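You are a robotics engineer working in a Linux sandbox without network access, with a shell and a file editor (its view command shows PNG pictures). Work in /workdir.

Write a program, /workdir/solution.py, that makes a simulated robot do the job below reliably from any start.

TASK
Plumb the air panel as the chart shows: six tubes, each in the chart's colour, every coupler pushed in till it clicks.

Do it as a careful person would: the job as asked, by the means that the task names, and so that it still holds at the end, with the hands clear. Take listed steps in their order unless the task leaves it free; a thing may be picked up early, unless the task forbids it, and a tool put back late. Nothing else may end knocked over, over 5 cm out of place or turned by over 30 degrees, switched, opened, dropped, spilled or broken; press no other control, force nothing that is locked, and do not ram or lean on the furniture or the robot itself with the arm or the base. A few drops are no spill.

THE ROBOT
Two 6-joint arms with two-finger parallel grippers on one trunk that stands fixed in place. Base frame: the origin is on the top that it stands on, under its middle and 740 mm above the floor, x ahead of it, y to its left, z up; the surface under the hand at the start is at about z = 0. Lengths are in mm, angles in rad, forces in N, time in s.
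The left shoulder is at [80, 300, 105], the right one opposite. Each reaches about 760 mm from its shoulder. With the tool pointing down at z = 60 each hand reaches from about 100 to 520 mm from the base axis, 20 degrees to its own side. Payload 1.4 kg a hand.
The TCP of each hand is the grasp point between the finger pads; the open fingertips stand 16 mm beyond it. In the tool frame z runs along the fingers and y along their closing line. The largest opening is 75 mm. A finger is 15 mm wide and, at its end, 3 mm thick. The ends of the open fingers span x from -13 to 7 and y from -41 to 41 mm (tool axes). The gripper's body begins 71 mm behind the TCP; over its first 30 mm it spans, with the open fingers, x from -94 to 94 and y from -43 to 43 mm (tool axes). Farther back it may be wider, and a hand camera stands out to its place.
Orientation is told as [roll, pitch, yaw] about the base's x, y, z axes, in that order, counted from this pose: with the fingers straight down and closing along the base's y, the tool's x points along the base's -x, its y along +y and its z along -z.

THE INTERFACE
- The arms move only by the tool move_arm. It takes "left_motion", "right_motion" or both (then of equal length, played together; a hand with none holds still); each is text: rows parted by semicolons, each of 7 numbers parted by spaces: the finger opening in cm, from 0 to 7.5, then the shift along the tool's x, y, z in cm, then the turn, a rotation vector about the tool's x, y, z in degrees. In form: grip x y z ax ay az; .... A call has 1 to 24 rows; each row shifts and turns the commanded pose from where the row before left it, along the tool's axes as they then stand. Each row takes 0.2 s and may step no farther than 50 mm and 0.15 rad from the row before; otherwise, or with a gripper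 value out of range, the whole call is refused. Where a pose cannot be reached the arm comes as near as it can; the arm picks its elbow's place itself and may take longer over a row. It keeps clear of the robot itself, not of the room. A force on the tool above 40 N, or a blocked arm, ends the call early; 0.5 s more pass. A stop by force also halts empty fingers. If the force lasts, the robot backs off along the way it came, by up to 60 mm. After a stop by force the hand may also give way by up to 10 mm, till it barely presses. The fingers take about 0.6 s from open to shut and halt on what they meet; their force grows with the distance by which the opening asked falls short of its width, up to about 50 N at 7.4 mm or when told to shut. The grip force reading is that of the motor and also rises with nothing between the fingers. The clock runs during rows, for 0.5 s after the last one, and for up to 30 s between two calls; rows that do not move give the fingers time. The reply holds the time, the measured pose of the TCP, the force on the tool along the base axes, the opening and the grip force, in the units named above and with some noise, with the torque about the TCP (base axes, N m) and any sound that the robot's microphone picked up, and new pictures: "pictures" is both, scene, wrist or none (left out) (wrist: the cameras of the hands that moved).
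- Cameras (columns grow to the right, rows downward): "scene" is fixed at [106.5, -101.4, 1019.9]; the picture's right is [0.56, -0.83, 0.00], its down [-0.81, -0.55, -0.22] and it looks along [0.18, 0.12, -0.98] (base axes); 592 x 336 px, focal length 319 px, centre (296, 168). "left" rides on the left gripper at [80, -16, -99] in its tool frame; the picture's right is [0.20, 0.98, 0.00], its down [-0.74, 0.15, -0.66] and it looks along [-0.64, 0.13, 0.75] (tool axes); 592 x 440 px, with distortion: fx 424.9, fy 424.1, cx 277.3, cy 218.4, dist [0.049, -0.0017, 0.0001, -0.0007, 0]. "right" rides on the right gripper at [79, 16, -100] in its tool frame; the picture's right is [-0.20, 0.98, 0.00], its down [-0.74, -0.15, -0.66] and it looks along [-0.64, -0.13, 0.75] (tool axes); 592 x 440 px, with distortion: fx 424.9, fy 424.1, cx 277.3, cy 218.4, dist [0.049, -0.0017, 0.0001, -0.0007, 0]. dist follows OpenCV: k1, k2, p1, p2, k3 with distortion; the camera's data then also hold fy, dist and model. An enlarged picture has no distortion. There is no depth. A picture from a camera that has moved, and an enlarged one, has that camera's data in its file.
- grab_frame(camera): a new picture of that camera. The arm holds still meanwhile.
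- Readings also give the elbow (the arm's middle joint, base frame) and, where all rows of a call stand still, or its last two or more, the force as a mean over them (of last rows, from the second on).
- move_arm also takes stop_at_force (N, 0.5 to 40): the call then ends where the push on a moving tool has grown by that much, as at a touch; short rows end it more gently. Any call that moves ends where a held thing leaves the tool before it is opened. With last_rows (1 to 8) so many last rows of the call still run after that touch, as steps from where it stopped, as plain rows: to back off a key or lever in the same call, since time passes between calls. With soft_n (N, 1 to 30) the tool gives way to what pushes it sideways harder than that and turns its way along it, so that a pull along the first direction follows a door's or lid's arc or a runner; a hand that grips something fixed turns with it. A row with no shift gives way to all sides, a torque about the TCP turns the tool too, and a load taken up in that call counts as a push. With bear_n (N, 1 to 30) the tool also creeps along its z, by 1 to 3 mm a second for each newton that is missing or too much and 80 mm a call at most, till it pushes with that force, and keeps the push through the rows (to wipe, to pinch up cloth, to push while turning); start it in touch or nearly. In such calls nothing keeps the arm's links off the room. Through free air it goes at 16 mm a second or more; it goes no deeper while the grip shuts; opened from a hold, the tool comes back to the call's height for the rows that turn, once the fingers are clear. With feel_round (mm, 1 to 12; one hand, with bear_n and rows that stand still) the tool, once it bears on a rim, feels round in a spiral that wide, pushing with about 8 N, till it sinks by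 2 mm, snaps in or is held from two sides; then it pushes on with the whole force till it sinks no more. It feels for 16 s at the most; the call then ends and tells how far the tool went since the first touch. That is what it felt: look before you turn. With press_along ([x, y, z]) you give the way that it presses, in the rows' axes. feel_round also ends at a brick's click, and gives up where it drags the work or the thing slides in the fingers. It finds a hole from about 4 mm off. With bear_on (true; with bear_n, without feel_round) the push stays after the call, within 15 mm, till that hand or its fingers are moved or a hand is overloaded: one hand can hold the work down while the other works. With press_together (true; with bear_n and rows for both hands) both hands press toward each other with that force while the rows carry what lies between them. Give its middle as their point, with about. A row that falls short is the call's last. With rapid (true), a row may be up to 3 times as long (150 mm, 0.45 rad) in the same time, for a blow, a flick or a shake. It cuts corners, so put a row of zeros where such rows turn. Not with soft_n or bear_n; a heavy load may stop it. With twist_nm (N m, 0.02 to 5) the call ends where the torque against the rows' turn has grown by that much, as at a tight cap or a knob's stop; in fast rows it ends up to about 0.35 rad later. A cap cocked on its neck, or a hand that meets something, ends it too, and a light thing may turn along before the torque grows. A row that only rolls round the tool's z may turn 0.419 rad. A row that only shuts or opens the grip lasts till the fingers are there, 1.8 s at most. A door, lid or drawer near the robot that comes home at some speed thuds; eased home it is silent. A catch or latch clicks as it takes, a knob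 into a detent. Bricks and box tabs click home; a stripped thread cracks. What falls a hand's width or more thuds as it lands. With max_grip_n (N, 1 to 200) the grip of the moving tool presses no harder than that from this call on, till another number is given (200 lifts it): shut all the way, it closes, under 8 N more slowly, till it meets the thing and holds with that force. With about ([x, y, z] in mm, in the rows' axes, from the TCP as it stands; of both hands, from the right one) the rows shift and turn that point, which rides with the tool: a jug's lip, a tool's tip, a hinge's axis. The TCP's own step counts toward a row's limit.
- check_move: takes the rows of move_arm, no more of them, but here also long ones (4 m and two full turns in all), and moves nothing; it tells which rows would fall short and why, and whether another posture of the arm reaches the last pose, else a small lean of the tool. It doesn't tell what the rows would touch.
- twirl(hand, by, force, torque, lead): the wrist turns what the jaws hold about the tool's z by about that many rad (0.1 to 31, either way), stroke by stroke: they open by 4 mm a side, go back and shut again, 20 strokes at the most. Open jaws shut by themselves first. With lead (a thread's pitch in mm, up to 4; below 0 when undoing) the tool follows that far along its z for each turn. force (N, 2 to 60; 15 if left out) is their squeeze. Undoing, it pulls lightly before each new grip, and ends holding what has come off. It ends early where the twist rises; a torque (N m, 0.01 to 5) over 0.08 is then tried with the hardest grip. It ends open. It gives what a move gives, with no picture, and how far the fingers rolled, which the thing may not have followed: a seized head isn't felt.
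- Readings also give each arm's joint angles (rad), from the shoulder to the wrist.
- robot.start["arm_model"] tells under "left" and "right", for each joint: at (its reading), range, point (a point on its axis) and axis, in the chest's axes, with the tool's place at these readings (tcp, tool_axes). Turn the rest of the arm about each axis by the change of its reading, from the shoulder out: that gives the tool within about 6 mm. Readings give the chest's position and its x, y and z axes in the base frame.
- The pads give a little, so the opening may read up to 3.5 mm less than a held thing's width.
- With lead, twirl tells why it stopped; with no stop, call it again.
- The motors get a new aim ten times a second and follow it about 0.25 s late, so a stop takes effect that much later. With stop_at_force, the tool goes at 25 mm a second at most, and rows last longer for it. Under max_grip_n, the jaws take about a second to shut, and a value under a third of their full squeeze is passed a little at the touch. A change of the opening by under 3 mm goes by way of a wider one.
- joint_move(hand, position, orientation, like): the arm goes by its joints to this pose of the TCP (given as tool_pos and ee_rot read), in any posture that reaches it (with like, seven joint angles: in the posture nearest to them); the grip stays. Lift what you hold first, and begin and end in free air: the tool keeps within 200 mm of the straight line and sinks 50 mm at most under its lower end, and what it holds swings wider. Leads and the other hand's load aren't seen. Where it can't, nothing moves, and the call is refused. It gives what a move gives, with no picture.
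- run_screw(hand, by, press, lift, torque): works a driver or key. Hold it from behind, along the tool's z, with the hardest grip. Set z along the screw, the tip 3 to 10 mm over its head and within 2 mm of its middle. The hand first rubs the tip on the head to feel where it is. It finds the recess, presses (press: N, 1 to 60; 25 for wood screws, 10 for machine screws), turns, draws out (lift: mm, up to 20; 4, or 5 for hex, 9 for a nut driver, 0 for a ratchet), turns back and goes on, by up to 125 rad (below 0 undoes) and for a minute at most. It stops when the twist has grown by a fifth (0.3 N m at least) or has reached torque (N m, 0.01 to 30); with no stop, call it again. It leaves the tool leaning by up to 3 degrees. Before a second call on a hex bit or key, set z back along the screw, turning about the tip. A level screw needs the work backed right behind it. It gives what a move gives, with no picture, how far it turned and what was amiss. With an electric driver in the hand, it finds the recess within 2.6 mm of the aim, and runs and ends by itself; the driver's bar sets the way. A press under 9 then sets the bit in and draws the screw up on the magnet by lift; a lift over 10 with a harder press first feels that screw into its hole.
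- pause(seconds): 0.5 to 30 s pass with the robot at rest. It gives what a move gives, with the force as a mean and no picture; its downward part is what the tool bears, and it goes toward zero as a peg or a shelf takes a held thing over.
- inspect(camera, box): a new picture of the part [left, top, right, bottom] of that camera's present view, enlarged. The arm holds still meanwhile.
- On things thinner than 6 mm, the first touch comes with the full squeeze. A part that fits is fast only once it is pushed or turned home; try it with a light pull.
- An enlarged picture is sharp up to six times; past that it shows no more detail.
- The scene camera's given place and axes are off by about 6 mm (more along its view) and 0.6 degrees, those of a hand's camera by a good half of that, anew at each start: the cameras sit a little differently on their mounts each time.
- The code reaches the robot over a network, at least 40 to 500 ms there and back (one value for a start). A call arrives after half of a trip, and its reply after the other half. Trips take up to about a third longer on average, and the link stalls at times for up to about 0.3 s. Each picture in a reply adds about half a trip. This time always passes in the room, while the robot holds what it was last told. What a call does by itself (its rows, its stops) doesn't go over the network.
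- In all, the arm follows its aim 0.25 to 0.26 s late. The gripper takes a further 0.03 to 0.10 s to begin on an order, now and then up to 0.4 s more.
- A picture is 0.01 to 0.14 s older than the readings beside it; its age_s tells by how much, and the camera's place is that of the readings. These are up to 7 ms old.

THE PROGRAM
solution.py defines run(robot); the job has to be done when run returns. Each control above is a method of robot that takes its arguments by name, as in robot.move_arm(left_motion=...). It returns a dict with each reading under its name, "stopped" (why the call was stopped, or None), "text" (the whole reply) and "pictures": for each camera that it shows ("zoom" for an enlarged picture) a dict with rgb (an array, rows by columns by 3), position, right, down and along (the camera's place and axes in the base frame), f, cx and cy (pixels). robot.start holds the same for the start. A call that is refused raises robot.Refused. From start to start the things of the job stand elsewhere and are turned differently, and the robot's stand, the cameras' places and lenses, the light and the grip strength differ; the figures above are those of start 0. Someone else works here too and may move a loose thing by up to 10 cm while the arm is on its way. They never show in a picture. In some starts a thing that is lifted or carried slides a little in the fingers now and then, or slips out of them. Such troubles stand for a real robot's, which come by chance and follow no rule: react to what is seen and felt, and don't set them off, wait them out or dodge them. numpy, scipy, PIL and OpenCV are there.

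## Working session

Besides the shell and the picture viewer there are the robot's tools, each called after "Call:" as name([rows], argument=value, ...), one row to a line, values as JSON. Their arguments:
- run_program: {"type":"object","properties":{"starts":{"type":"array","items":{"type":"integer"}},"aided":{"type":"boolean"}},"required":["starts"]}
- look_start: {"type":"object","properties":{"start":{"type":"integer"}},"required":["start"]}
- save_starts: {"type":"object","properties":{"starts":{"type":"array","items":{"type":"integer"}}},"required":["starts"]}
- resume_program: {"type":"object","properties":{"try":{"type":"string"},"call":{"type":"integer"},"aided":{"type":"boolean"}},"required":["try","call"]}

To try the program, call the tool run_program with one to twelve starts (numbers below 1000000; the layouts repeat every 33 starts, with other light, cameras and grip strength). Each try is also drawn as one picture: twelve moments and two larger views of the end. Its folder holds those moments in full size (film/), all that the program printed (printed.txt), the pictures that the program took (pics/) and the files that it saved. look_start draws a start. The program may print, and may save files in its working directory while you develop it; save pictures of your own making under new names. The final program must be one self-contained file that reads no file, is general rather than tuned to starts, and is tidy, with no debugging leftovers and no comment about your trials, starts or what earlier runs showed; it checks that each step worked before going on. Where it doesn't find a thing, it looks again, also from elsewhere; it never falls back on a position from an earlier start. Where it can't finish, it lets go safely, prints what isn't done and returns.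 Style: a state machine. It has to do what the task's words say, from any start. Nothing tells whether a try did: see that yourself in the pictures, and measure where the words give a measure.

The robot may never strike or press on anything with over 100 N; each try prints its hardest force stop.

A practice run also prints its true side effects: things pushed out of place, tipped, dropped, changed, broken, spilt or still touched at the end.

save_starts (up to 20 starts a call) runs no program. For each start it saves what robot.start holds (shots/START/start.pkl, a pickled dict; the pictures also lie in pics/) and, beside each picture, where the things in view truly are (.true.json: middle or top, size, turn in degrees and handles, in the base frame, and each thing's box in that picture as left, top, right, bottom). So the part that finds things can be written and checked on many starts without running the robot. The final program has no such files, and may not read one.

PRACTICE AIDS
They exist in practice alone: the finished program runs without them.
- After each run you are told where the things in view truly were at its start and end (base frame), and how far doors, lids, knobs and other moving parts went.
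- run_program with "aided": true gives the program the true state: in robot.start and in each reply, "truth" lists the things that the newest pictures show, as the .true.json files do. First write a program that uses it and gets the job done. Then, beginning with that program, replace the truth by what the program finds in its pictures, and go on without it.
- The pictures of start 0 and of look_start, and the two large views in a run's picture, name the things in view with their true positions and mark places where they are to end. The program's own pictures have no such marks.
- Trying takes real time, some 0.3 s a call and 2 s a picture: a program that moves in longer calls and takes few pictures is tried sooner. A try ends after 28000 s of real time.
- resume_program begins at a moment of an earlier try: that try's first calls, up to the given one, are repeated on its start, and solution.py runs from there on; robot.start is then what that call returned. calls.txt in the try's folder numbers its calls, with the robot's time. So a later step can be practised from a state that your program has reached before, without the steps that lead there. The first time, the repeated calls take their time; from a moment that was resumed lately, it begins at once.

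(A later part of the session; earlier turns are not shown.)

```bash
cd /workdir && sed -n 930,1368p plumb.py
```

```text
    def lie_under(self, port):
        """The loose couplers that a coupler in this port would stand over."""
        x, y, _ = port_places(self.panel)[port]
        return [c for c in self.loose if c.place[0] > x - 62 and abs(c.place[1] - y) < 22]

    def tube_height(self, colour, places):
        """How high a tube of this colour would be at these places: plugged ones hang from their ports."""
        z = np.full(len(places), 9.0)
        for tube in CHART:
            if tube.colour == colour and len(self.open_ports(tube)) < 2:
                left, right = port_places(self.panel)[list(tube.ports), 1]
                under = (places[:, 1] < left + 40) & (places[:, 1] > right - 40)
                z[under] = np.interp(self.panel[0] - places[under, 0], [40, 90, 160], [PORT_Z, 32, 9])
        return z

    def free_bits(self, coupler, anchors):
        """Looks for bits of a coupler's tube: first those that lie free, near it and far from a plugged end."""
        views = [hand.view(picture) for pose in LOOKOUTS + SPARE_LOOKOUTS for hand, picture in self.look_around(pose)]
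        face, y = self.panel[0], coupler.place[1]
        clouds = tube_points(views, np.stack(np.mgrid[face - 240:face - 45:3, y - 230:y + 230:3, 3:46:3], -1))
        places = clouds[coupler.colour][:, :2]
        places = places[np.unique(places // 7, axis=0, return_index=True)[1]]
        way = way_along(places, coupler.place)
        costs = way / (200 if coupler.score else 2000) + (way < 40)
        for anchor in anchors:
            costs += np.maximum(260 - way_along(places, anchor), 0) / 150
        bits = {bit_of_tube(clouds, coupler.colour, place): cost for place, cost in zip(places, costs) if cost < 3}
        return sorted(filter(None, bits), key=lambda bit: bits[bit] + 2 * bit.clutter)

    def take_on(self, port, coupler):
        """Sets the next piece of work."""
        self.port, self.target, self.berth, self.landing, self.slid = port, coupler, (0, 0), 0.0, 0.0
        self.fresh = self.checked = self.retaken = False
        self.tries[port] += 1
        self.misses[port] += 1

    def pick_grip(self, choices=(WORK_GRIPS[:3], WORK_GRIPS[3:], SHIFT_GRIPS)):
        """Sets the best hand and grip for the chosen coupler, and tells whether there is any."""
        hands = sorted(self.hands.values(), key=lambda hand: hand.side != self.target.tube.side)
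        for grips in choices:
            for hand, other in (hands, hands[::-1]):
                for grip in grips:
                    if self.within_reach(hand, *self.grip_pose(grip)):
                        self.park([other])
                        if self.can_work_at(hand, *self.grip_pose(grip)):
                            self.hand, self.grip = hand, grip
                            return True
        return False

    def pick_berth(self, view):
        """Sets where the fingers come down, and where they open."""
        around = Surroundings(view, self.target, self.tube_height)
        berths = (berth for berth in around.berths(self.panel[0], self.failed[self.port])[:6]
                  if not any(berth) or self.can_work_at(self.hand, *self.grip_pose(self.grip, berth)))
        self.berth = next(berths, (0, 0))
        self.landing = around.landing(self.berth)

    def hover(self, aside):
        """Looks at the chosen coupler from close by: the view and what may be that coupler."""
        hand, target, (p, R) = self.hand, self.target, self.grip_pose(self.grip)
        p = at_height(p + turn((target.heading + self.grip[1]) * UP) @ [60 * self.grip[0], aside, 0], TRAVEL_Z - 6)
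        if aside and not self.can_work_at(hand, p, R):
            return None, []
        self.go(*self.way_to(hand, p, R), pictures='wrist')
        view = hand.view(self.picture(hand))
        others = [c.place for c in self.loose if c.colour == target.colour and c is not target]

        def wanted(places):
            keep = self.on_table(places) & (np.linalg.norm(places - target.place, axis=1) < 90)
            return keep & np.all([np.linalg.norm(places - other, axis=1) > 14 for other in others], 0)

        found = find_couplers(view, target.colour, wanted)
        found.append(fit_lying(view, target.colour, target.place, [target.heading]))
        return view, [c for c in found if c and wanted(c.place[None])[0] and self.is_loose(view, c)]

    def close_in(self):
        """Comes down at the berth with shut fingers, so that no tube gets between them, pushes its way over the
        target, opens, goes down and shuts. Tells whether nothing held the hand up."""
        p, R = self.grip_pose(self.grip)
        berth, landing = self.grip_pose(self.grip, self.berth)[0], self.grip_pose(self.grip, (self.landing, 0))[0]
        over = 16 * UP
        sweep = [Stop(landing + over, R, 12)] if any(self.berth) else []
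        self.go(Stop(berth + over - 30 * R[:, 2], R), Stop(berth + over, R, 20), *sweep)
        if self.settle(landing + over, R, 2.0, UP) > 8:
            return False
        slide = [Stop(landing + 3 * UP, R, 10), Stop(p + 3 * UP, R, 12)] if self.landing else []
        slant = abs(np.sin(self.grip[1]))
        self.go(Stop(opening=OPENING + 20 * slant, wait=1), *slide, Stop(p, R, 10, wait=1), Stop(opening=0, wait=2))
        return self.hand.pose()[0][2] < p[2] + 5

    # ---- the held coupler

    def holds(self):
        return 11 < self.hand.gap < 15

    def grip_pose(self, grip, offset=(0, 0)):
        """The tool's pose that takes the chosen coupler, shifted along and beside it."""
        middle, axes = self.target.pose
        R = axes @ attitude(0, *grip)
        tips = middle + axes @ [GRIP_STATION, 0, -3.5] + turn(self.target.heading * UP) @ [*offset, 0]
        return tips - R @ FINGER_TIP, R

    def tool_pose(self, middle, axes):
        """The tool's pose that gives the held coupler this pose."""
        R = axes @ self.held[1].T
        return middle - R @ self.held[0], R

    def at_port(self, depth, offset=(0, 0), dip=0.0):
        """The tool's pose that puts the nipple's tip this deep into the port."""
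        facing = turn(self.panel[2] * UP)
        axes = facing @ turn([0, dip, 0])
        return self.tool_pose(port_places(self.panel)[self.port] + facing @ [depth, *offset] - axes @ NIPPLE_TIP, axes)

    def tip_at_port(self):
        """The nipple's tip from the port's mouth: inward, sideways, upward."""
        p, R = self.hand.pose()
        tip = p + R @ (self.held[0] + self.held[1] @ NIPPLE_TIP)
        return (tip - port_places(self.panel)[self.port]) @ turn(self.panel[2] * UP)

    def slide_seen(self, view):
        """How far above its expected place the body's front edge shows between the fingers, against the panel."""
        p, R = self.hand.pose()
        rises = np.arange(-16, 9, 0.5)
        edge = np.array([[(10, y * SIGN[self.hand.side], 7 + rise) for rise in rises] for y in (0.5, 2, 3.5)])
        body = sample(view.paint, view.project(p + (self.held[0] + edge @ self.held[1].T) @ R.T)).sum(2).mean(0)
        step = np.convolve(body, np.r_[-np.ones(6) / 6, 0, np.ones(8) / 8], 'valid')
        return rises[8 + step.argmax()] if step.max() > 0.35 else 0.0

    def pressing(self, depth, force, offset, dip):
        """The stop that presses the coupler along the port's axis with this force at this depth."""
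        return Stop(*self.at_port(depth, offset, dip), 14, turn(self.panel[2] * UP) @ [force, 0, -0.2 * force])

    def push(self, offset, steps, dip):
        """Presses the coupler in by (depth, force) steps; returns what was heard."""
        return self.go(*[self.pressing(depth, force, offset, dip) for depth, force in steps], keep_aim=True)

    def push_height(self):
        """How far above the TCP the push is borne: below it at the nipple, well above it at the panel's upper edge."""
        force, torque = (self.reply[self.hand.side + name] for name in ('_wrist_force', '_torque'))
        return 1000 * torque[1] / min(force[0], -10)

    def shake_off(self):
        """Makes sure that the hand is up and its shut fingers are empty; a caught tube drops as they rise open."""
        hand = self.hand
        for z in (125, 160, 195):
            p, R = hand.pose()
            if hand.gap < 2 and p[2] > TRAVEL_Z - 10:
                return
            upright = turn(turn_of(attitude(0, -0.2, 0) @ R.T) / 3) @ R
            self.go(Stop(p + 3 * UP, R, opening=45, wait=1), Stop(at_height(p, z), upright, 15),
                    Stop(opening=0, wait=1))

    # ---- states

    def survey(self):
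        """Finds the panel, and by its rings the errors of both arms and cameras."""
        hands, shots, guesses = self.hands.values(), [], []
        for count, pose in enumerate(SURVEY_POSES + LOOKOUTS + SPARE_SURVEY_POSES, 1):
            shift = self.panel[1] if guesses and pose not in LOOKOUTS else 0
            for hand, picture in self.look_around(pose, np.array([0, shift, 0])):
                view = hand.view(picture)
                rings = find_rings(view)
                shots.append(Shot(hand, self.reply, view, rings))
                named, guess = name_rings(view, rings)
                if named:
                    guesses.append(guess)
                    self.panel = np.median(guesses, axis=0)
            self.note_rings(shots, lambda shot: name_rings(shot.view, shot.rings, self.panel)[0])
            if count >= len(SURVEY_POSES + LOOKOUTS) and all(len(hand.sightings) >= 12 for hand in hands):
                break
        if any(len(hand.sightings) < 6 for hand in hands):
            print('The panel was not found.')
            return self.finish
        for hand in hands:
            views = [shot.view for shot in shots if shot.hand is hand]
            hand.fingers, tip = find_fingers(views)
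            hand.tip_slopes = views[0].slopes(tip)
        self.recalibrate()
        self.note_rings(shots, lambda shot: match_rings(shot.view, shot.rings, self.panel, 15))
        self.recalibrate()
        self.note_rings(shots, lambda shot: match_rings(shot.view, shot.rings, self.panel, 8))
        complete = self.take_stock(self.couplers_in(shot.view for shot in shots[2 * len(SURVEY_POSES):]))
        return self.choose if complete else self.scan

    def scan(self):
        """Looks the table over for the loose couplers, from more places while some are missing."""
        sightings = []
        for count, pose in enumerate(LOOKOUTS + SPARE_LOOKOUTS, 1):
            sightings += self.couplers_in(hand.view(picture) for hand, picture in self.look_around(pose))
            if count >= len(LOOKOUTS) and self.take_stock(sightings):
                break
        return self.choose

    def check_ports(self):
        """Looks at the panel from above. An empty port is open again; a coupler that is not home is taken anew."""
        depths, facing = self.look_at_ports(), turn(self.panel[2] * UP)
        least = SEATED_DEPTH if self.doubt else LOOSE_DEPTH
        self.checked, self.doubt, hanging = True, False, []
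        for tube in CHART:
            for port, mouth in zip(tube.ports, port_places(self.panel)[list(tube.ports)]):
                depth = depths[port]
                if depth is not None and depth < (0 if port in self.reseated else least):
                    self.plugged.discard(port)
                if depth is not None and depth > -2 and port not in self.plugged and self.tries[port] < MOST_TRIES:
                    place = mouth + facing @ ([depth, 0, 0] - NIPPLE_TIP)
                    hanging.append((port, Coupler(tube.colour, place[:2], self.panel[2], raised=PORT_Z - 8, tube=tube)))
        if not hanging:
            return self.scan if len(self.plugged) < 12 else self.finish
        self.take_on(*hanging[0])
        self.reseated.add(self.port)
        self.hand, self.grip = self.hands[self.target.tube.side], WORK_GRIPS[0]
        self.park([other for other in self.hands.values() if other is not self.hand])
        p, R = self.grip_pose(self.grip)
        self.go(*self.way_to(self.hand, at_height(p, TRAVEL_Z + 10), R))
        return self.grasp

    def choose(self):
        """Picks the next coupler and its port. A begun tube comes first, then the inner ones, so that finished loops
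        cover few loose couplers."""
        if self.reply['time'] > MOST_SECONDS:
            return self.finish
        if self.doubt:
            return self.check_ports
        options = []
        for tube in CHART:
            ports, ends = self.open_ports(tube), self.ends_of(tube)
            ys = port_places(self.panel)[ports, 1]
            if len(ends) < len(ports):
                ports = [ports[np.abs(ys - end.place[1]).argmin()] for end in ends]
            for i, (coupler, port) in enumerate(zip(ends, ports)):
                cost = 8 * len(ys) + 7 * tube.layer + 3 * self.tries[port] + 4 * (coupler.score < 0.5)
                cost += 20 * max(max(end.clutter for end in ends) - 0.08, 0)
                cost += 30 * any(other is not coupler for other in self.lie_under(port))
                if len(ends) == 2:      # the first end should draw the loop open, not taut, nor shove the other ahead
                    x, y = ends[1 - i].place
                    cost += abs((ys[i] - y) * (1 - 2 * i) - 180) / 300 + max(x - coupler.place[0] - 35, 0) / 20
                if self.tries[port] < MOST_TRIES:
                    options.append((cost, port, coupler))
        if options:
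            self.take_on(*min(options, key=lambda option: option[0])[1:])
            return self.tug if self.misses[self.port] > MOST_MISSES else self.approach
        if not (self.checked and self.fresh):
            return self.check_ports
        for tube in CHART:
            for port in self.open_ports(tube):
                if self.tries[port] < MOST_TRIES and self.tugs[tube] < MOST_TUGS:
                    middle = port_places(self.panel)[list(tube.ports), :2].mean(0)
                    self.take_on(port, Coupler(tube.colour, middle, 0.0, tube=tube))
                    return self.tug
        return self.finish

    def tug(self):
        """Draws a coupler that cannot be found or taken out of its place, by the nearest free bit of its tube."""
        coupler, tube = self.target, self.target.tube
        self.misses[self.port] = 0
        self.tugs[tube] += 1
        if self.tugs[tube] > MOST_TUGS:
            return self.choose
        anchors = [port_places(self.panel)[port, :2] - [20, 0] for port in tube.ports if port in self.plugged]
        spots = 70 * np.array([turn(angle * UP)[:2, 0] for angle in np.linspace(0, 2 * np.pi, 24, endpoint=False)])

        def merit(spot):
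            taut = sum(max(np.linalg.norm(spot - anchor) - max(np.linalg.norm(self.target.place - anchor), 160), 0)
                       for anchor in anchors)
            return np.linalg.norm(spot - coupler.place) - abs(self.panel[0] - 180 - spot[0]) / 2 - 2 * taut

        for self.target in self.free_bits(coupler, anchors)[:10]:
            self.target.tube = tube
            if self.pick_grip(TUG_GRIPS):
                p, R = self.grip_pose(self.grip)
                pull = np.r_[max(self.target.place + spots, key=merit) - self.target.place, 8]
                self.go(*self.way_to(self.hand, at_height(p, TRAVEL_Z), R), Stop(p + 45 * UP, R, opening=34, wait=1),
                        Stop(p, R, 12, wait=1), Stop(opening=0, wait=2))
                if 1.5 < self.hand.gap < 8:
                    self.go(Stop(p + 8 * UP, R), Stop(p + pull, R, 15))
                return self.let_go
        return self.scan

    def approach(self):
        """Looks at the coupler again, from the sides if something hides it, until it lies where it is expected."""
        target = self.target
        if not self.pick_grip():
            return self.tug
        for _ in range(4):
            hand = self.hand
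            view, found = self.hover(0)
            for aside in (45, -45):
                if all(c.score < 0.6 for c in found):
                    found += self.hover(aside * SIGN[hand.side])[1]
            if not found:
                break
            seen = max(found, key=lambda c: c.score - np.linalg.norm(c.place - target.place) / 100
                       - abs(wrap(c.heading - target.heading)) / 10)
            shifted = np.linalg.norm(seen.place - target.place) > 15
            turned = abs(wrap(seen.heading - target.heading)) > 0.3
            target.place, target.heading, target.dip = seen.place, seen.heading, seen.dip * (seen.score > 0.55)
            if shifted and len(self.open_ports(target.tube)) == 2:
                self.tries[self.port] -= 0.9 * (seen.score > 0.7)       # the tube was moved: that is no failed try
                break
            if not self.pick_grip():
                return self.tug
            if not shifted and not turned and hand is self.hand:
                self.pick_berth(view)
                return self.grasp
        return self.scan

    def grasp(self):
        """Takes the coupler and draws it out to the berth."""
        hand, (p, R), (middle, _) = self.hand, self.grip_pose(self.grip), self.target.pose
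        reached = self.close_in()
        self.loose = [c for c in self.loose if c is not self.target]
        if not self.holds():
            if not reached:
                self.failed[self.port].append(self.berth)
            return self.let_go
        self.misses[self.port] = 0
        (p1, R1), flip = hand.pose(), np.pi * round(self.grip[1] / np.pi)
        self.held = (R1.T @ (middle - p1) * [1, 0, 1], attitude(0, self.grip[0], flip).T)
        if middle[2] > PORT_Z / 2:
            return self.insert
        if any(self.berth):
            self.go(Stop(p + 5 * UP, R), Stop(self.grip_pose(self.grip, self.berth)[0] + 7 * UP, R, 14))
        return self.carry if self.grip in WORK_GRIPS and self.within_reach(hand, *self.at_port(-15)) else self.lay_down

    def carry(self):
        """Takes the coupler over the other tubes to its port and looks at both."""
        hand = self.hand
        self.go(*self.way_to(hand, *self.at_port(-33), 32), pictures='wrist')
        if not self.holds():
            return self.let_go
        if np.linalg.norm(self.tip_at_port() - [-33, 0, 0]) > 20:
            return self.lay_down
        view = hand.view(self.picture(hand))
        self.slid = self.slide_seen(view)
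        hand.note(match_rings(view, find_rings(view), self.panel, 8))
        self.recalibrate()
        return self.insert

    def insert(self):
        """Feeds the nipple into the port, searching round if it meets the face; presses and rocks it till it clicks."""
        jams = 0
        for offset in [(0, -self.slid)] * int(abs(self.slid) > 2.5) + list(SEARCH):
            self.go(Stop(*self.at_port(-7, offset), 15))
            self.settle(*self.at_port(-7, offset), 1.5, np.array([1.0, 0, 0]))
            steps, on_edge = FEED, False
            for dip in DIPS:
                heard, self.seat = self.push(offset, steps, dip), (offset, dip)
                if not self.holds():
                    self.doubt = True
                    return self.let_go
                if 'snap' in heard:
                    return self.release
                depth = self.tip_at_port()[0]
                if self.reply['stopped'] or not 7 < depth < 26:     # on the face, or the nipple is not where expected
                    break
                if on_edge and dip < 0 and self.push_height() < 8 and not self.retaken:
                    return self.retake
                on_edge |= self.push_height() > 16
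                steps = [(np.clip(depth, NIPPLE_LENGTH, 20), force) for force in (12, 19)]
            jams += self.tip_at_port()[0] > 11
            self.go(Stop(*self.at_port(8, offset), 10), Stop(*self.at_port(-10, offset), 10), keep_aim=True)
            if jams == 2:
                break
        return self.lay_down

    def retake(self):
        """Lets a coupler that is wedged half in right itself in the port, and takes it again, leaning farther back."""
        light = self.pressing(NIPPLE_LENGTH, 4, *self.seat)
        self.go(light, Stop(wait=1), Stop(opening=19, wait=1), Stop(light.p - [8, 0, 0], light.R, 10),
                Stop(opening=0, wait=2), keep_aim=True)
        if not self.holds():
            self.doubt = True
            return self.let_go
        (p, R), facing = self.hand.pose(), turn(self.panel[2] * UP)
        middle = port_places(self.panel)[self.port] + facing @ ([7, 0, 0] - NIPPLE_TIP)
        self.held, self.slid, self.retaken = (R.T @ (middle - p) * [1, 0, 1], R.T @ facing), 0.0, True
        return self.insert

    def release(self):
        """Presses the latched coupler right home, eases the push off, opens and rises clear."""
        firm, light = (self.pressing(NIPPLE_LENGTH, force, *self.seat) for force in (19, 4))
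        clear = Stop(at_height(light.p - [8, 0, 0], TRAVEL_Z + 10), light.R, 20)
        self.go(firm, Stop(wait=2), light, Stop(wait=1), Stop(opening=OPENING, wait=1), clear, Stop(opening=0, wait=1),
                keep_aim=True)
        self.plugged.add(self.port)
        self.shake_off()
        return self.choose

    def lay_down(self):
        """Lays the held coupler before its port, turned toward it as far as the arm allows, to be taken anew."""
        hand, port = self.hand, port_places(self.panel)[self.port]
        spots = [port[:2] + (x, y) for x in (-115, -140) for y in (0, -30, 30)]
        spots.sort(key=lambda spot: -min([np.linalg.norm(spot - c.place) for c in self.loose] + [50]))
        axis = hand.pose()[1] @ self.held[1][:, 0]
        for share in (0, 0.25, 0.5, 0.75, 1):
            for spot in [*spots[:3], np.minimum(self.target.place, [port[0] - 90, np.inf])]:
                middle, axes = lying(*spot, share * np.arctan2(axis[1], axis[0]))
                p, R = self.tool_pose(middle + UP, axes)
                if self.can_work_at(hand, p, R):
                    self.go(*self.way_to(hand, p + 12 * UP, R, 30), Stop(p, R, 8))
                    return self.let_go
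        return self.let_go

    def let_go(self):
        """Opens the fingers and rises clear."""
        hand = self.hand
        p, R = hand.pose()
        self.go(Stop(p + UP, R, opening=max(OPENING, hand.gap + 8), wait=2),
                Stop(at_height(p, max(p[2], TRAVEL_Z + 10)), R, 20), Stop(opening=0, wait=1))
        self.shake_off()
        return self.check_ports if self.doubt else self.scan

    def finish(self):
        """Takes the hands back."""
        self.park(self.hands.values())
        return self.report

    def report(self):
        """Tells what is not done."""
        for tube in CHART:
            for port in self.open_ports(tube):
                print(f'Not done: the {COLOURS[tube.colour]} tube is not plugged into {PORTS[port]}.')

    def refused(self):
        """After a refused call: lets go and looks anew, or gives up if that keeps happening."""
        self.refusals += 1
        if self.refusals > MOST_REFUSALS:
            return self.report
        return self.let_go if self.hand else self.finish


def run(robot):
    job = Job(robot)
    state = job.survey
    while state:
        try:
            state = state()
        except robot.Refused:
            state = job.refused
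```

Call:
run_program(starts=[458,491,524,557,459,492,525,462,495,456,448])

```text
start 458: the program ran to its end; ended at 299 s after 160 calls; force stops 0; side effects: none; picture: runs/053_start458/film.png
truly, at the start (base frame, mm): black air tube middle [188.0, 189.0, 5.0]; black coupler middle [277.0, 267.0, 8.0], turned -62.0 degrees; black coupler middle [297.0, 172.0, 7.0], turned -78.0 degrees; blue air tube middle [291.0, 252.0, 4.0]; blue coupler middle [398.0, 230.0, 7.0], turned -119.0 degrees; blue coupler middle [366.0, 174.0, 7.0], turned -117.0 degrees; yellow air tube middle [262.0, 112.0, 4.0]; yellow coupler middle [377.0, 109.0, 7.0], turned -119.0 degrees; yellow coupler middle [345.0, 54.0, 7.0], turned -119.0 degrees; blue air tube middle [266.0, -42.0, 4.0]; blue coupler middle [374.0, -24.0, 7.0], turned -97.0 degrees; blue coupler middle [366.0, -87.0, 7.0], turned -97.0 degrees; yellow air tube middle [221.0, -210.0, 4.0]; yellow coupler middle [326.0, -182.0, 7.0], turned -92.0 degrees; yellow coupler middle [324.0, -246.0, 7.0], turned -92.0 degrees; black air tube middle [282.0, -398.0, 4.0]
truly, at the end (base frame, mm): black air tube middle [345.0, 195.0, 24.0]; black coupler middle [435.0, 300.0, 40.0], turned -90.0 degrees; black coupler middle [435.0, 90.0, 40.0], turned -90.0 degrees; blue air tube middle [338.0, 135.0, 24.0]; blue coupler middle [435.0, 220.0, 40.0], turned -89.0 degrees; blue coupler middle [435.0, 50.0, 40.0], turned -90.0 degrees; yellow air tube middle [339.0, 79.0, 21.0]; yellow coupler middle [435.0, 170.0, 40.0], turned -90.0 degrees; yellow coupler middle [435.0, 10.0, 40.0], turned -90.0 degrees; blue air tube middle [338.0, -110.0, 22.0]; blue coupler middle [435.0, -30.0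, 40.0], turned -90.0 degrees; blue coupler middle [435.0, -190.0, 40.0], turned -90.0 degrees; yellow air tube middle [339.0, -155.0, 24.0]; yellow coupler middle [435.0, -70.0, 40.0], turned -90.0 degrees; yellow coupler middle [435.0, -240.0, 40.0], turned -90.0 degrees; black air tube middle [344.0, -215.0, 27.0]
RESULT plugged 12 tries [1. 1. 1. 2. 1. 1. 1. 1. 1. 1. 1. 1.] calls 160 t 299.1 cpu 24

start 491: the program ran to its end; ended at 298 s after 166 calls; force stops 0; side effects: none; picture: runs/053_start491/film.png
truly, at the start (base frame, mm): black air tube middle [188.0, 189.0, 5.0]; black coupler middle [277.0, 267.0, 8.0], turned -62.0 degrees; black coupler middle [297.0, 172.0, 7.0], turned -78.0 degrees; blue air tube middle [291.0, 252.0, 4.0]; blue coupler middle [398.0, 230.0, 7.0], turned -119.0 degrees; blue coupler middle [366.0, 174.0, 7.0], turned -117.0 degrees; yellow air tube middle [262.0, 112.0, 4.0]; yellow coupler middle [377.0, 109.0, 7.0], turned -119.0 degrees; yellow coupler middle [345.0, 54.0, 7.0], turned -119.0 degrees; blue air tube middle [266.0, -42.0, 4.0]; blue coupler middle [374.0, -24.0, 7.0], turned -97.0 degrees; blue coupler middle [366.0, -87.0, 7.0], turned -97.0 degrees; yellow air tube middle [221.0, -210.0, 4.0]; yellow coupler middle [326.0, -182.0, 7.0], turned -92.0 degrees; yellow coupler middle [324.0, -246.0, 7.0], turned -92.0 degrees; black air tube middle [282.0, -398.0, 4.0]
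truly, at the end (base frame, mm): black air tube middle [345.0, 195.0, 21.0]; black coupler middle [435.0, 300.0, 40.0], turned -90.0 degrees; black coupler middle [435.0, 90.0, 39.0], turned -90.0 degrees; blue air tube middle [338.0, 135.0, 23.0]; blue coupler middle [435.0, 220.0, 40.0], turned -90.0 degrees; blue coupler middle [435.0, 50.0, 40.0], turned -90.0 degrees; yellow air tube middle [339.0, 79.0, 22.0]; yellow coupler middle [435.0, 170.0, 40.0], turned -90.0 degrees; yellow coupler middle [435.0, 10.0, 40.0], turned -90.0 degrees; blue air tube middle [338.0, -110.0, 21.0]; blue coupler middle [435.0, -30.0, 40.0], turned -90.0 degrees; blue coupler middle [435.0, -190.0, 40.0], turned -90.0 degrees; yellow air tube middle [339.0, -155.0, 23.0]; yellow coupler middle [435.0, -70.0, 40.0], turned -90.0 degrees; yellow coupler middle [435.0, -240.0, 40.0], turned -90.0 degrees; black air tube middle [344.0, -215.0, 26.0]
RESULT plugged 12 tries [2. 1. 1. 2. 1. 1. 1. 1. 1. 1. 1. 1.] calls 166 t 297.5 cpu 29

start 524: the program ran to its end; ended at 286 s after 159 calls; force stops 0; side effects: none; picture: runs/053_start524/film.png
truly, at the start (base frame, mm): black air tube middle [188.0, 189.0, 5.0]; black coupler middle [277.0, 267.0, 8.0], turned -62.0 degrees; black coupler middle [297.0, 172.0, 7.0], turned -78.0 degrees; blue air tube middle [291.0, 252.0, 4.0]; blue coupler middle [398.0, 230.0, 7.0], turned -119.0 degrees; blue coupler middle [366.0, 174.0, 7.0], turned -117.0 degrees; yellow air tube middle [262.0, 112.0, 4.0]; yellow coupler middle [377.0, 109.0, 7.0], turned -119.0 degrees; yellow coupler middle [345.0, 54.0, 7.0], turned -119.0 degrees; blue air tube middle [266.0, -42.0, 4.0]; blue coupler middle [374.0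, -24.0, 7.0], turned -97.0 degrees; blue coupler middle [366.0, -87.0, 7.0], turned -97.0 degrees; yellow air tube middle [221.0, -210.0, 4.0]; yellow coupler middle [326.0, -182.0, 7.0], turned -92.0 degrees; yellow coupler middle [324.0, -246.0, 7.0], turned -92.0 degrees; black air tube middle [282.0, -398.0, 4.0]
truly, at the end (base frame, mm): black air tube middle [344.0, 195.0, 24.0]; black coupler middle [435.0, 300.0, 40.0], turned -90.0 degrees; black coupler middle [435.0, 90.0, 40.0], turned -90.0 degrees; blue air tube middle [338.0, 134.0, 24.0]; blue coupler middle [435.0, 220.0, 40.0], turned -89.0 degrees; blue coupler middle [435.0, 50.0, 40.0], turned -90.0 degrees; yellow air tube middle [340.0, 79.0, 21.0]; yellow coupler middle [435.0, 170.0, 40.0], turned -90.0 degrees; yellow coupler middle [435.0, 10.0, 40.0], turned -90.0 degrees; blue air tube middle [338.0, -110.0, 21.0]; blue coupler middle [435.0, -30.0, 40.0], turned -90.0 degrees; blue coupler middle [435.0, -190.0, 40.0], turned -90.0 degrees; yellow air tube middle [339.0, -155.0, 24.0]; yellow coupler middle [435.0, -70.0, 40.0], turned -90.0 degrees; yellow coupler middle [435.0, -240.0, 40.0], turned -90.0 degrees; black air tube middle [344.0, -215.0, 26.0]
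RESULT plugged 12 tries [1. 1. 1. 2. 1. 1. 1. 1. 1. 1. 1. 1.] calls 159 t 285.5 cpu 25

start 557: the program ran to its end; ended at 342 s after 155 calls; force stops 0; side effects: none; picture: runs/053_start557/film.png
truly, at the start (base frame, mm): black air tube middle [188.0, 189.0, 5.0]; black coupler middle [277.0, 267.0, 8.0], turned -62.0 degrees; black coupler middle [297.0, 172.0, 7.0], turned -78.0 degrees; blue air tube middle [291.0, 252.0, 4.0]; blue coupler middle [398.0, 230.0, 7.0], turned -119.0 degrees; blue coupler middle [366.0, 174.0, 7.0], turned -117.0 degrees; yellow air tube middle [262.0, 112.0, 4.0]; yellow coupler middle [377.0, 109.0, 7.0], turned -119.0 degrees; yellow coupler middle [345.0, 54.0, 7.0], turned -119.0 degrees; blue air tube middle [266.0, -42.0, 4.0]; blue coupler middle [374.0, -24.0, 7.0], turned -97.0 degrees; blue coupler middle [366.0, -87.0, 7.0], turned -97.0 degrees; yellow air tube middle [221.0, -210.0, 4.0]; yellow coupler middle [326.0, -182.0, 7.0], turned -92.0 degrees; yellow coupler middle [324.0, -246.0, 7.0], turned -92.0 degrees; black air tube middle [282.0, -398.0, 4.0]
truly, at the end (base frame, mm): black air tube middle [344.0, 195.0, 24.0]; black coupler middle [435.0, 300.0, 40.0], turned -89.0 degrees; black coupler middle [435.0, 90.0, 39.0], turned -90.0 degrees; blue air tube middle [338.0, 135.0, 24.0]; blue coupler middle [435.0, 220.0, 40.0], turned -89.0 degrees; blue coupler middle [435.0, 50.0, 40.0], turned -90.0 degrees; yellow air tube middle [340.0, 79.0, 21.0]; yellow coupler middle [435.0, 170.0, 40.0], turned -90.0 degrees; yellow coupler middle [435.0, 10.0, 40.0], turned -90.0 degrees; blue air tube middle [338.0, -110.0, 21.0]; blue coupler middle [435.0, -30.0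, 40.0], turned -90.0 degrees; blue coupler middle [435.0, -190.0, 40.0], turned -90.0 degrees; yellow air tube middle [339.0, -155.0, 23.0]; yellow coupler middle [435.0, -70.0, 40.0], turned -90.0 degrees; yellow coupler middle [435.0, -240.0, 40.0], turned -90.0 degrees; black air tube middle [344.0, -214.0, 26.0]
RESULT plugged 12 tries [1.  1.  1.  1.1 1.  1.  1.  1.  1.  1.  1.  1. ] calls 155 t 342.1 cpu 24

start 459: the program ran to its end; ended at 366 s after 207 calls; force stops 0; side effects: none; picture: runs/053_start459/film.png
truly, at the start (base frame, mm): black air tube middle [190.0, 147.0, 5.0]; black coupler middle [285.0, 202.0, 8.0], turned -78.0 degrees; black coupler middle [299.0, 138.0, 7.0], turned -77.0 degrees; blue air tube middle [287.0, 205.0, 4.0]; blue coupler middle [396.0, 208.0, 7.0], turned -105.0 degrees; blue coupler middle [379.0, 146.0, 7.0], turned -105.0 degrees; yellow air tube middle [276.0, 24.0, 4.0]; yellow coupler middle [378.0, 64.0, 7.0], turned -85.0 degrees; yellow coupler middle [383.0, 1.0, 7.0], turned -85.0 degrees; blue air tube middle [257.0, -159.0, 4.0]; blue coupler middle [355.0, -111.0, 7.0], turned -81.0 degrees; blue coupler middle [365.0, -174.0, 7.0], turned -81.0 degrees; yellow air tube middle [271.0, -272.0, 4.0]; yellow coupler middle [370.0, -235.0, 7.0], turned -82.0 degrees; yellow coupler middle [379.0, -299.0, 7.0], turned -82.0 degrees; black air tube middle [196.0, -338.0, 4.0]
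truly, at the end (base frame, mm): black air tube middle [344.0, 146.0, 26.0]; black coupler middle [435.0, 250.0, 40.0], turned -90.0 degrees; black coupler middle [434.0, 40.0, 39.0], turned -91.0 degrees; blue air tube middle [338.0, 85.0, 23.0]; blue coupler middle [435.0, 170.0, 40.0], turned -90.0 degrees; blue coupler middle [435.0, 0.0, 40.0], turned -90.0 degrees; yellow air tube middle [338.0, 39.0, 21.0]; yellow coupler middle [435.0, 120.0, 40.0], turned -90.0 degrees; yellow coupler middle [435.0, -40.0, 40.0], turned -90.0 degrees; blue air tube middle [338.0, -159.0, 21.0]; blue coupler middle [435.0, -80.0, 40.0], turned -90.0 degrees; blue coupler middle [435.0, -240.0, 40.0], turned -91.0 degrees; yellow air tube middle [339.0, -200.0, 23.0]; yellow coupler middle [435.0, -120.0, 40.0], turned -90.0 degrees; yellow coupler middle [435.0, -290.0, 40.0], turned -90.0 degrees; black air tube middle [344.0, -265.0, 27.0]
RESULT plugged 12 tries [2. 1. 1. 5. 1. 1. 1. 1. 1. 1. 1. 1.] calls 207 t 366.2 cpu 42

start 492: the program ran to its end; ended at 676 s after 375 calls; force stops 2, the hardest at 46 N; side effects: none; picture: runs/053_start492/film.png
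truly, at the start (base frame, mm): black air tube middle [190.0, 147.0, 5.0]; black coupler middle [285.0, 202.0, 8.0], turned -78.0 degrees; black coupler middle [299.0, 138.0, 7.0], turned -77.0 degrees; blue air tube middle [287.0, 205.0, 4.0]; blue coupler middle [396.0, 208.0, 7.0], turned -105.0 degrees; blue coupler middle [379.0, 146.0, 7.0], turned -105.0 degrees; yellow air tube middle [276.0, 24.0, 4.0]; yellow coupler middle [378.0, 64.0, 7.0], turned -85.0 degrees; yellow coupler middle [383.0, 1.0, 7.0], turned -85.0 degrees; blue air tube middle [257.0, -159.0, 4.0]; blue coupler middle [355.0, -111.0, 7.0], turned -81.0 degrees; blue coupler middle [365.0, -174.0, 7.0], turned -81.0 degrees; yellow air tube middle [271.0, -272.0, 4.0]; yellow coupler middle [370.0, -235.0, 7.0], turned -82.0 degrees; yellow coupler middle [379.0, -299.0, 7.0], turned -82.0 degrees; black air tube middle [196.0, -338.0, 4.0]
truly, at the end (base frame, mm): black air tube middle [275.0, 284.0, 17.0]; black coupler middle [153.0, 197.0, 8.0], turned -1.0 degrees; black coupler middle [435.0, 250.0, 40.0], turned 90.0 degrees; blue air tube middle [338.0, 85.0, 24.0]; blue coupler middle [435.0, 170.0, 40.0], turned -90.0 degrees; blue coupler middle [435.0, 0.0, 40.0], turned -91.0 degrees; yellow air tube middle [338.0, 40.0, 22.0]; yellow coupler middle [435.0, 120.0, 40.0], turned -89.0 degrees; yellow coupler middle [435.0, -40.0, 40.0], turned -90.0 degrees; blue air tube middle [338.0, -159.0, 21.0]; blue coupler middle [435.0, -80.0, 40.0], turned -90.0 degrees; blue coupler middle [435.0, -240.0, 40.0], turned -91.0 degrees; yellow air tube middle [339.0, -200.0, 23.0]; yellow coupler middle [435.0, -120.0, 40.0], turned -90.0 degrees; yellow coupler middle [435.0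, -290.0, 40.0], turned -90.0 degrees; black air tube middle [344.0, -264.0, 27.0]
RESULT plugged 11 tries [ 2.  1.  1. 13.  1.  1.  1.  1.  1.  1.  1.  1.] calls 375 t 676.1 cpu 99

start 525: the program ran to its end; ended at 373 s after 166 calls; force stops 0; side effects: none; picture: runs/053_start525/film.png
truly, at the start (base frame, mm): black air tube middle [190.0, 147.0, 5.0]; black coupler middle [285.0, 202.0, 8.0], turned -78.0 degrees; black coupler middle [299.0, 138.0, 7.0], turned -77.0 degrees; blue air tube middle [287.0, 205.0, 4.0]; blue coupler middle [396.0, 208.0, 7.0], turned -105.0 degrees; blue coupler middle [379.0, 146.0, 7.0], turned -105.0 degrees; yellow air tube middle [276.0, 24.0, 4.0]; yellow coupler middle [378.0, 64.0, 7.0], turned -85.0 degrees; yellow coupler middle [383.0, 1.0, 7.0], turned -85.0 degrees; blue air tube middle [257.0, -159.0, 4.0]; blue coupler middle [355.0, -111.0, 7.0], turned -81.0 degrees; blue coupler middle [365.0, -174.0, 7.0], turned -81.0 degrees; yellow air tube middle [271.0, -272.0, 4.0]; yellow coupler middle [370.0, -235.0, 7.0], turned -82.0 degrees; yellow coupler middle [379.0, -299.0, 7.0], turned -82.0 degrees; black air tube middle [196.0, -338.0, 4.0]
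truly, at the end (base frame, mm): black air tube middle [345.0, 146.0, 23.0]; black coupler middle [435.0, 250.0, 40.0], turned -90.0 degrees; black coupler middle [435.0, 40.0, 40.0], turned -91.0 degrees; blue air tube middle [338.0, 96.0, 24.0]; blue coupler middle [435.0, 170.0, 40.0], turned -89.0 degrees; blue coupler middle [434.0, 1.0, 40.0], turned -92.0 degrees; yellow air tube middle [338.0, 40.0, 21.0]; yellow coupler middle [435.0, 120.0, 40.0], turned -90.0 degrees; yellow coupler middle [435.0, -40.0, 40.0], turned -90.0 degrees; blue air tube middle [338.0, -159.0, 21.0]; blue coupler middle [435.0, -80.0, 40.0], turned -90.0 degrees; blue coupler middle [435.0, -240.0, 40.0], turned -91.0 degrees; yellow air tube middle [339.0, -200.0, 23.0]; yellow coupler middle [435.0, -120.0, 40.0], turned -89.0 degrees; yellow coupler middle [435.0, -290.0, 40.0], turned -90.0 degrees; black air tube middle [344.0, -265.0, 28.0]
RESULT plugged 12 tries [2. 1. 1. 2. 1. 1. 1. 1. 1. 1. 1. 1.] calls 166 t 372.7 cpu 29

start 462: the program ran to its end; ended at 339 s after 177 calls; force stops 0; side effects: none; picture: runs/053_start462/film.png
truly, at the start (base frame, mm): black air tube middle [247.0, 371.0, 4.0]; black coupler middle [356.0, 369.0, 7.0], turned -108.0 degrees; black coupler middle [337.0, 308.0, 7.0], turned -108.0 degrees; blue air tube middle [179.0, 155.0, 6.0]; blue coupler middle [285.0, 186.0, 7.0], turned -90.0 degrees; blue coupler middle [281.0, 122.0, 8.0], turned -90.0 degrees; yellow air tube middle [272.0, 102.0, 4.0]; yellow coupler middle [380.0, 117.0, 7.0], turned -100.0 degrees; yellow coupler middle [370.0, 54.0, 7.0], turned -99.0 degrees; blue air tube middle [226.0, -80.0, 4.0]; blue coupler middle [328.0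, -41.0, 7.0], turned -86.0 degrees; blue coupler middle [333.0, -104.0, 7.0], turned -86.0 degrees; yellow air tube middle [271.0, -228.0, 7.0]; yellow coupler middle [368.0, -184.0, 7.0], turned -83.0 degrees; yellow coupler middle [376.0, -248.0, 7.0], turned -83.0 degrees; black air tube middle [201.0, -239.0, 4.0]
truly, at the end (base frame, mm): black air tube middle [344.0, 195.0, 27.0]; black coupler middle [435.0, 300.0, 40.0], turned -90.0 degrees; black coupler middle [435.0, 90.0, 40.0], turned -90.0 degrees; blue air tube middle [338.0, 135.0, 24.0]; blue coupler middle [435.0, 220.0, 40.0], turned -90.0 degrees; blue coupler middle [435.0, 50.0, 40.0], turned -90.0 degrees; yellow air tube middle [338.0, 90.0, 21.0]; yellow coupler middle [435.0, 170.0, 40.0], turned -90.0 degrees; yellow coupler middle [435.0, 10.0, 40.0], turned -90.0 degrees; blue air tube middle [338.0, -109.0, 21.0]; blue coupler middle [435.0, -30.0, 40.0], turned -90.0 degrees; blue coupler middle [435.0, -190.0, 40.0], turned -91.0 degrees; yellow air tube middle [340.0, -156.0, 24.0]; yellow coupler middle [435.0, -70.0, 40.0], turned -89.0 degrees; yellow coupler middle [435.0, -240.0, 40.0], turned -90.0 degrees; black air tube middle [343.0, -215.0, 28.0]
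RESULT plugged 12 tries [1.  1.  1.  1.  1.1 1.  1.  1.  1.  1.  1.  1. ] calls 177 t 339.1 cpu 29

start 495: the program ran to its end; ended at 312 s after 153 calls; force stops 0; side effects: none; picture: runs/053_start495/film.png
truly, at the start (base frame, mm): black air tube middle [247.0, 371.0, 4.0]; black coupler middle [356.0, 369.0, 7.0], turned -108.0 degrees; black coupler middle [337.0, 308.0, 7.0], turned -108.0 degrees; blue air tube middle [179.0, 155.0, 6.0]; blue coupler middle [285.0, 186.0, 7.0], turned -90.0 degrees; blue coupler middle [281.0, 122.0, 8.0], turned -90.0 degrees; yellow air tube middle [272.0, 102.0, 4.0]; yellow coupler middle [380.0, 117.0, 7.0], turned -100.0 degrees; yellow coupler middle [370.0, 54.0, 7.0], turned -99.0 degrees; blue air tube middle [226.0, -80.0, 4.0]; blue coupler middle [328.0, -41.0, 7.0], turned -86.0 degrees; blue coupler middle [333.0, -104.0, 7.0], turned -86.0 degrees; yellow air tube middle [271.0, -228.0, 7.0]; yellow coupler middle [368.0, -184.0, 7.0], turned -83.0 degrees; yellow coupler middle [376.0, -248.0, 7.0], turned -83.0 degrees; black air tube middle [201.0, -239.0, 4.0]
truly, at the end (base frame, mm): black air tube middle [344.0, 194.0, 27.0]; black coupler middle [435.0, 300.0, 40.0], turned -90.0 degrees; black coupler middle [435.0, 90.0, 40.0], turned -90.0 degrees; blue air tube middle [338.0, 135.0, 24.0]; blue coupler middle [435.0, 220.0, 40.0], turned -90.0 degrees; blue coupler middle [435.0, 50.0, 40.0], turned -90.0 degrees; yellow air tube middle [338.0, 90.0, 21.0]; yellow coupler middle [435.0, 170.0, 40.0], turned -90.0 degrees; yellow coupler middle [435.0, 10.0, 40.0], turned -90.0 degrees; blue air tube middle [338.0, -109.0, 21.0]; blue coupler middle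 [435.0, -30.0, 40.0], turned -90.0 degrees; blue coupler middle [435.0, -190.0, 40.0], turned -91.0 degrees; yellow air tube middle [340.0, -155.0, 23.0]; yellow coupler middle [435.0, -70.0, 40.0], turned -90.0 degrees; yellow coupler middle [435.0, -240.0, 40.0], turned -90.0 degrees; black air tube middle [344.0, -214.0, 27.0]
RESULT plugged 12 tries [1.  1.  1.  1.  1.1 1.  1.  1.  1.  1.  1.  1. ] calls 153 t 312.2 cpu 26

start 456: the program ran to its end; ended at 340 s after 165 calls; force stops 0; side effects: none; picture: runs/053_start456/film.png
truly, at the start (base frame, mm): black air tube middle [243.0, 454.0, 4.0]; black coupler middle [351.0, 436.0, 7.0], turned -117.0 degrees; black coupler middle [322.0, 379.0, 7.0], turned -117.0 degrees; blue air tube middle [280.0, 235.0, 4.0]; blue coupler middle [378.0, 282.0, 7.0], turned -82.0 degrees; blue coupler middle [387.0, 218.0, 7.0], turned -82.0 degrees; yellow air tube middle [247.0, 108.0, 6.0]; yellow coupler middle [346.0, 163.0, 7.0], turned -73.0 degrees; yellow coupler middle [349.0, 105.0, 7.0], turned -73.0 degrees; blue air tube middle [253.0, 38.0, 6.0]; blue coupler middle [356.0, 63.0, 7.0], turned -95.0 degrees; blue coupler middle [359.0, 0.0, 7.0], turned -96.0 degrees; yellow air tube middle [209.0, -132.0, 4.0]; yellow coupler middle [302.0, -76.0, 7.0], turned -76.0 degrees; yellow coupler middle [318.0, -138.0, 7.0], turned -76.0 degrees; black air tube middle [255.0, -212.0, 4.0]
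truly, at the end (base frame, mm): black air tube middle [344.0, 294.0, 27.0]; black coupler middle [435.0, 400.0, 40.0], turned -90.0 degrees; black coupler middle [435.0, 190.0, 40.0], turned -90.0 degrees; blue air tube middle [339.0, 235.0, 21.0]; blue coupler middle [435.0, 320.0, 40.0], turned -90.0 degrees; blue coupler middle [435.0, 150.0, 40.0], turned -90.0 degrees; yellow air tube middle [343.0, 167.0, 26.0]; yellow coupler middle [435.0, 270.0, 39.0], turned -89.0 degrees; yellow coupler middle [435.0, 110.0, 40.0], turned -90.0 degrees; blue air tube middle [347.0, 19.0, 22.0]; blue coupler middle [434.0, 70.0, 40.0], turned -91.0 degrees; blue coupler middle [434.0, -90.0, 40.0], turned -91.0 degrees; yellow air tube middle [339.0, -56.0, 22.0]; yellow coupler middle [435.0, 30.0, 40.0], turned -90.0 degrees; yellow coupler middle [435.0, -140.0, 40.0], turned -90.0 degrees; black air tube middle [344.0, -115.0, 26.0]
RESULT plugged 12 tries [1.  1.  1.  1.  1.  1.  1.  1.  1.  1.1 1.  1. ] calls 165 t 339.4 cpu 26

start 448: the program ran to its end; ended at 386 s after 188 calls; force stops 0; side effects: none; picture: runs/053_start448/film.png
truly, at the start (base frame, mm): black air tube middle [241.0, 263.0, 5.0]; black coupler middle [316.0, 343.0, 7.0], turned -60.0 degrees; black coupler middle [346.0, 287.0, 7.0], turned -61.0 degrees; blue air tube middle [252.0, 205.0, 6.0]; blue coupler middle [356.0, 238.0, 8.0], turned -89.0 degrees; blue coupler middle [356.0, 175.0, 7.0], turned -89.0 degrees; yellow air tube middle [225.0, 53.0, 6.0]; yellow coupler middle [331.0, 77.0, 7.0], turned -95.0 degrees; yellow coupler middle [326.0, 13.0, 8.0], turned -94.0 degrees; blue air tube middle [303.0, -10.0, 4.0]; blue coupler middle [409.0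, 18.0, 7.0], turned -92.0 degrees; blue coupler middle [406.0, -46.0, 7.0], turned -92.0 degrees; yellow air tube middle [274.0, -168.0, 4.0]; yellow coupler middle [380.0, -140.0, 7.0], turned -93.0 degrees; yellow coupler middle [377.0, -204.0, 7.0], turned -93.0 degrees; black air tube middle [297.0, -333.0, 4.0]
truly, at the end (base frame, mm): black air tube middle [347.0, 190.0, 37.0]; black coupler middle [435.0, 300.0, 40.0], turned -89.0 degrees; black coupler middle [435.0, 90.0, 40.0], turned -91.0 degrees; blue air tube middle [350.0, 128.0, 29.0]; blue coupler middle [435.0, 220.0, 40.0], turned -90.0 degrees; blue coupler middle [435.0, 50.0, 40.0], turned -90.0 degrees; yellow air tube middle [338.0, 88.0, 20.0]; yellow coupler middle [435.0, 170.0, 40.0], turned -90.0 degrees; yellow coupler middle [435.0, 10.0, 40.0], turned -90.0 degrees; blue air tube middle [337.0, -110.0, 23.0]; blue coupler middle [435.0, -30.0, 40.0], turned -90.0 degrees; blue coupler middle [435.0, -190.0, 40.0], turned -90.0 degrees; yellow air tube middle [339.0, -154.0, 21.0]; yellow coupler middle [435.0, -70.0, 40.0], turned -90.0 degrees; yellow coupler middle [435.0, -240.0, 40.0], turned -91.0 degrees; black air tube middle [344.0, -214.0, 27.0]
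RESULT plugged 12 tries [1. 1. 1. 1. 1. 2. 1. 1. 1. 1. 1. 1.] calls 188 t 385.5 cpu 36
```

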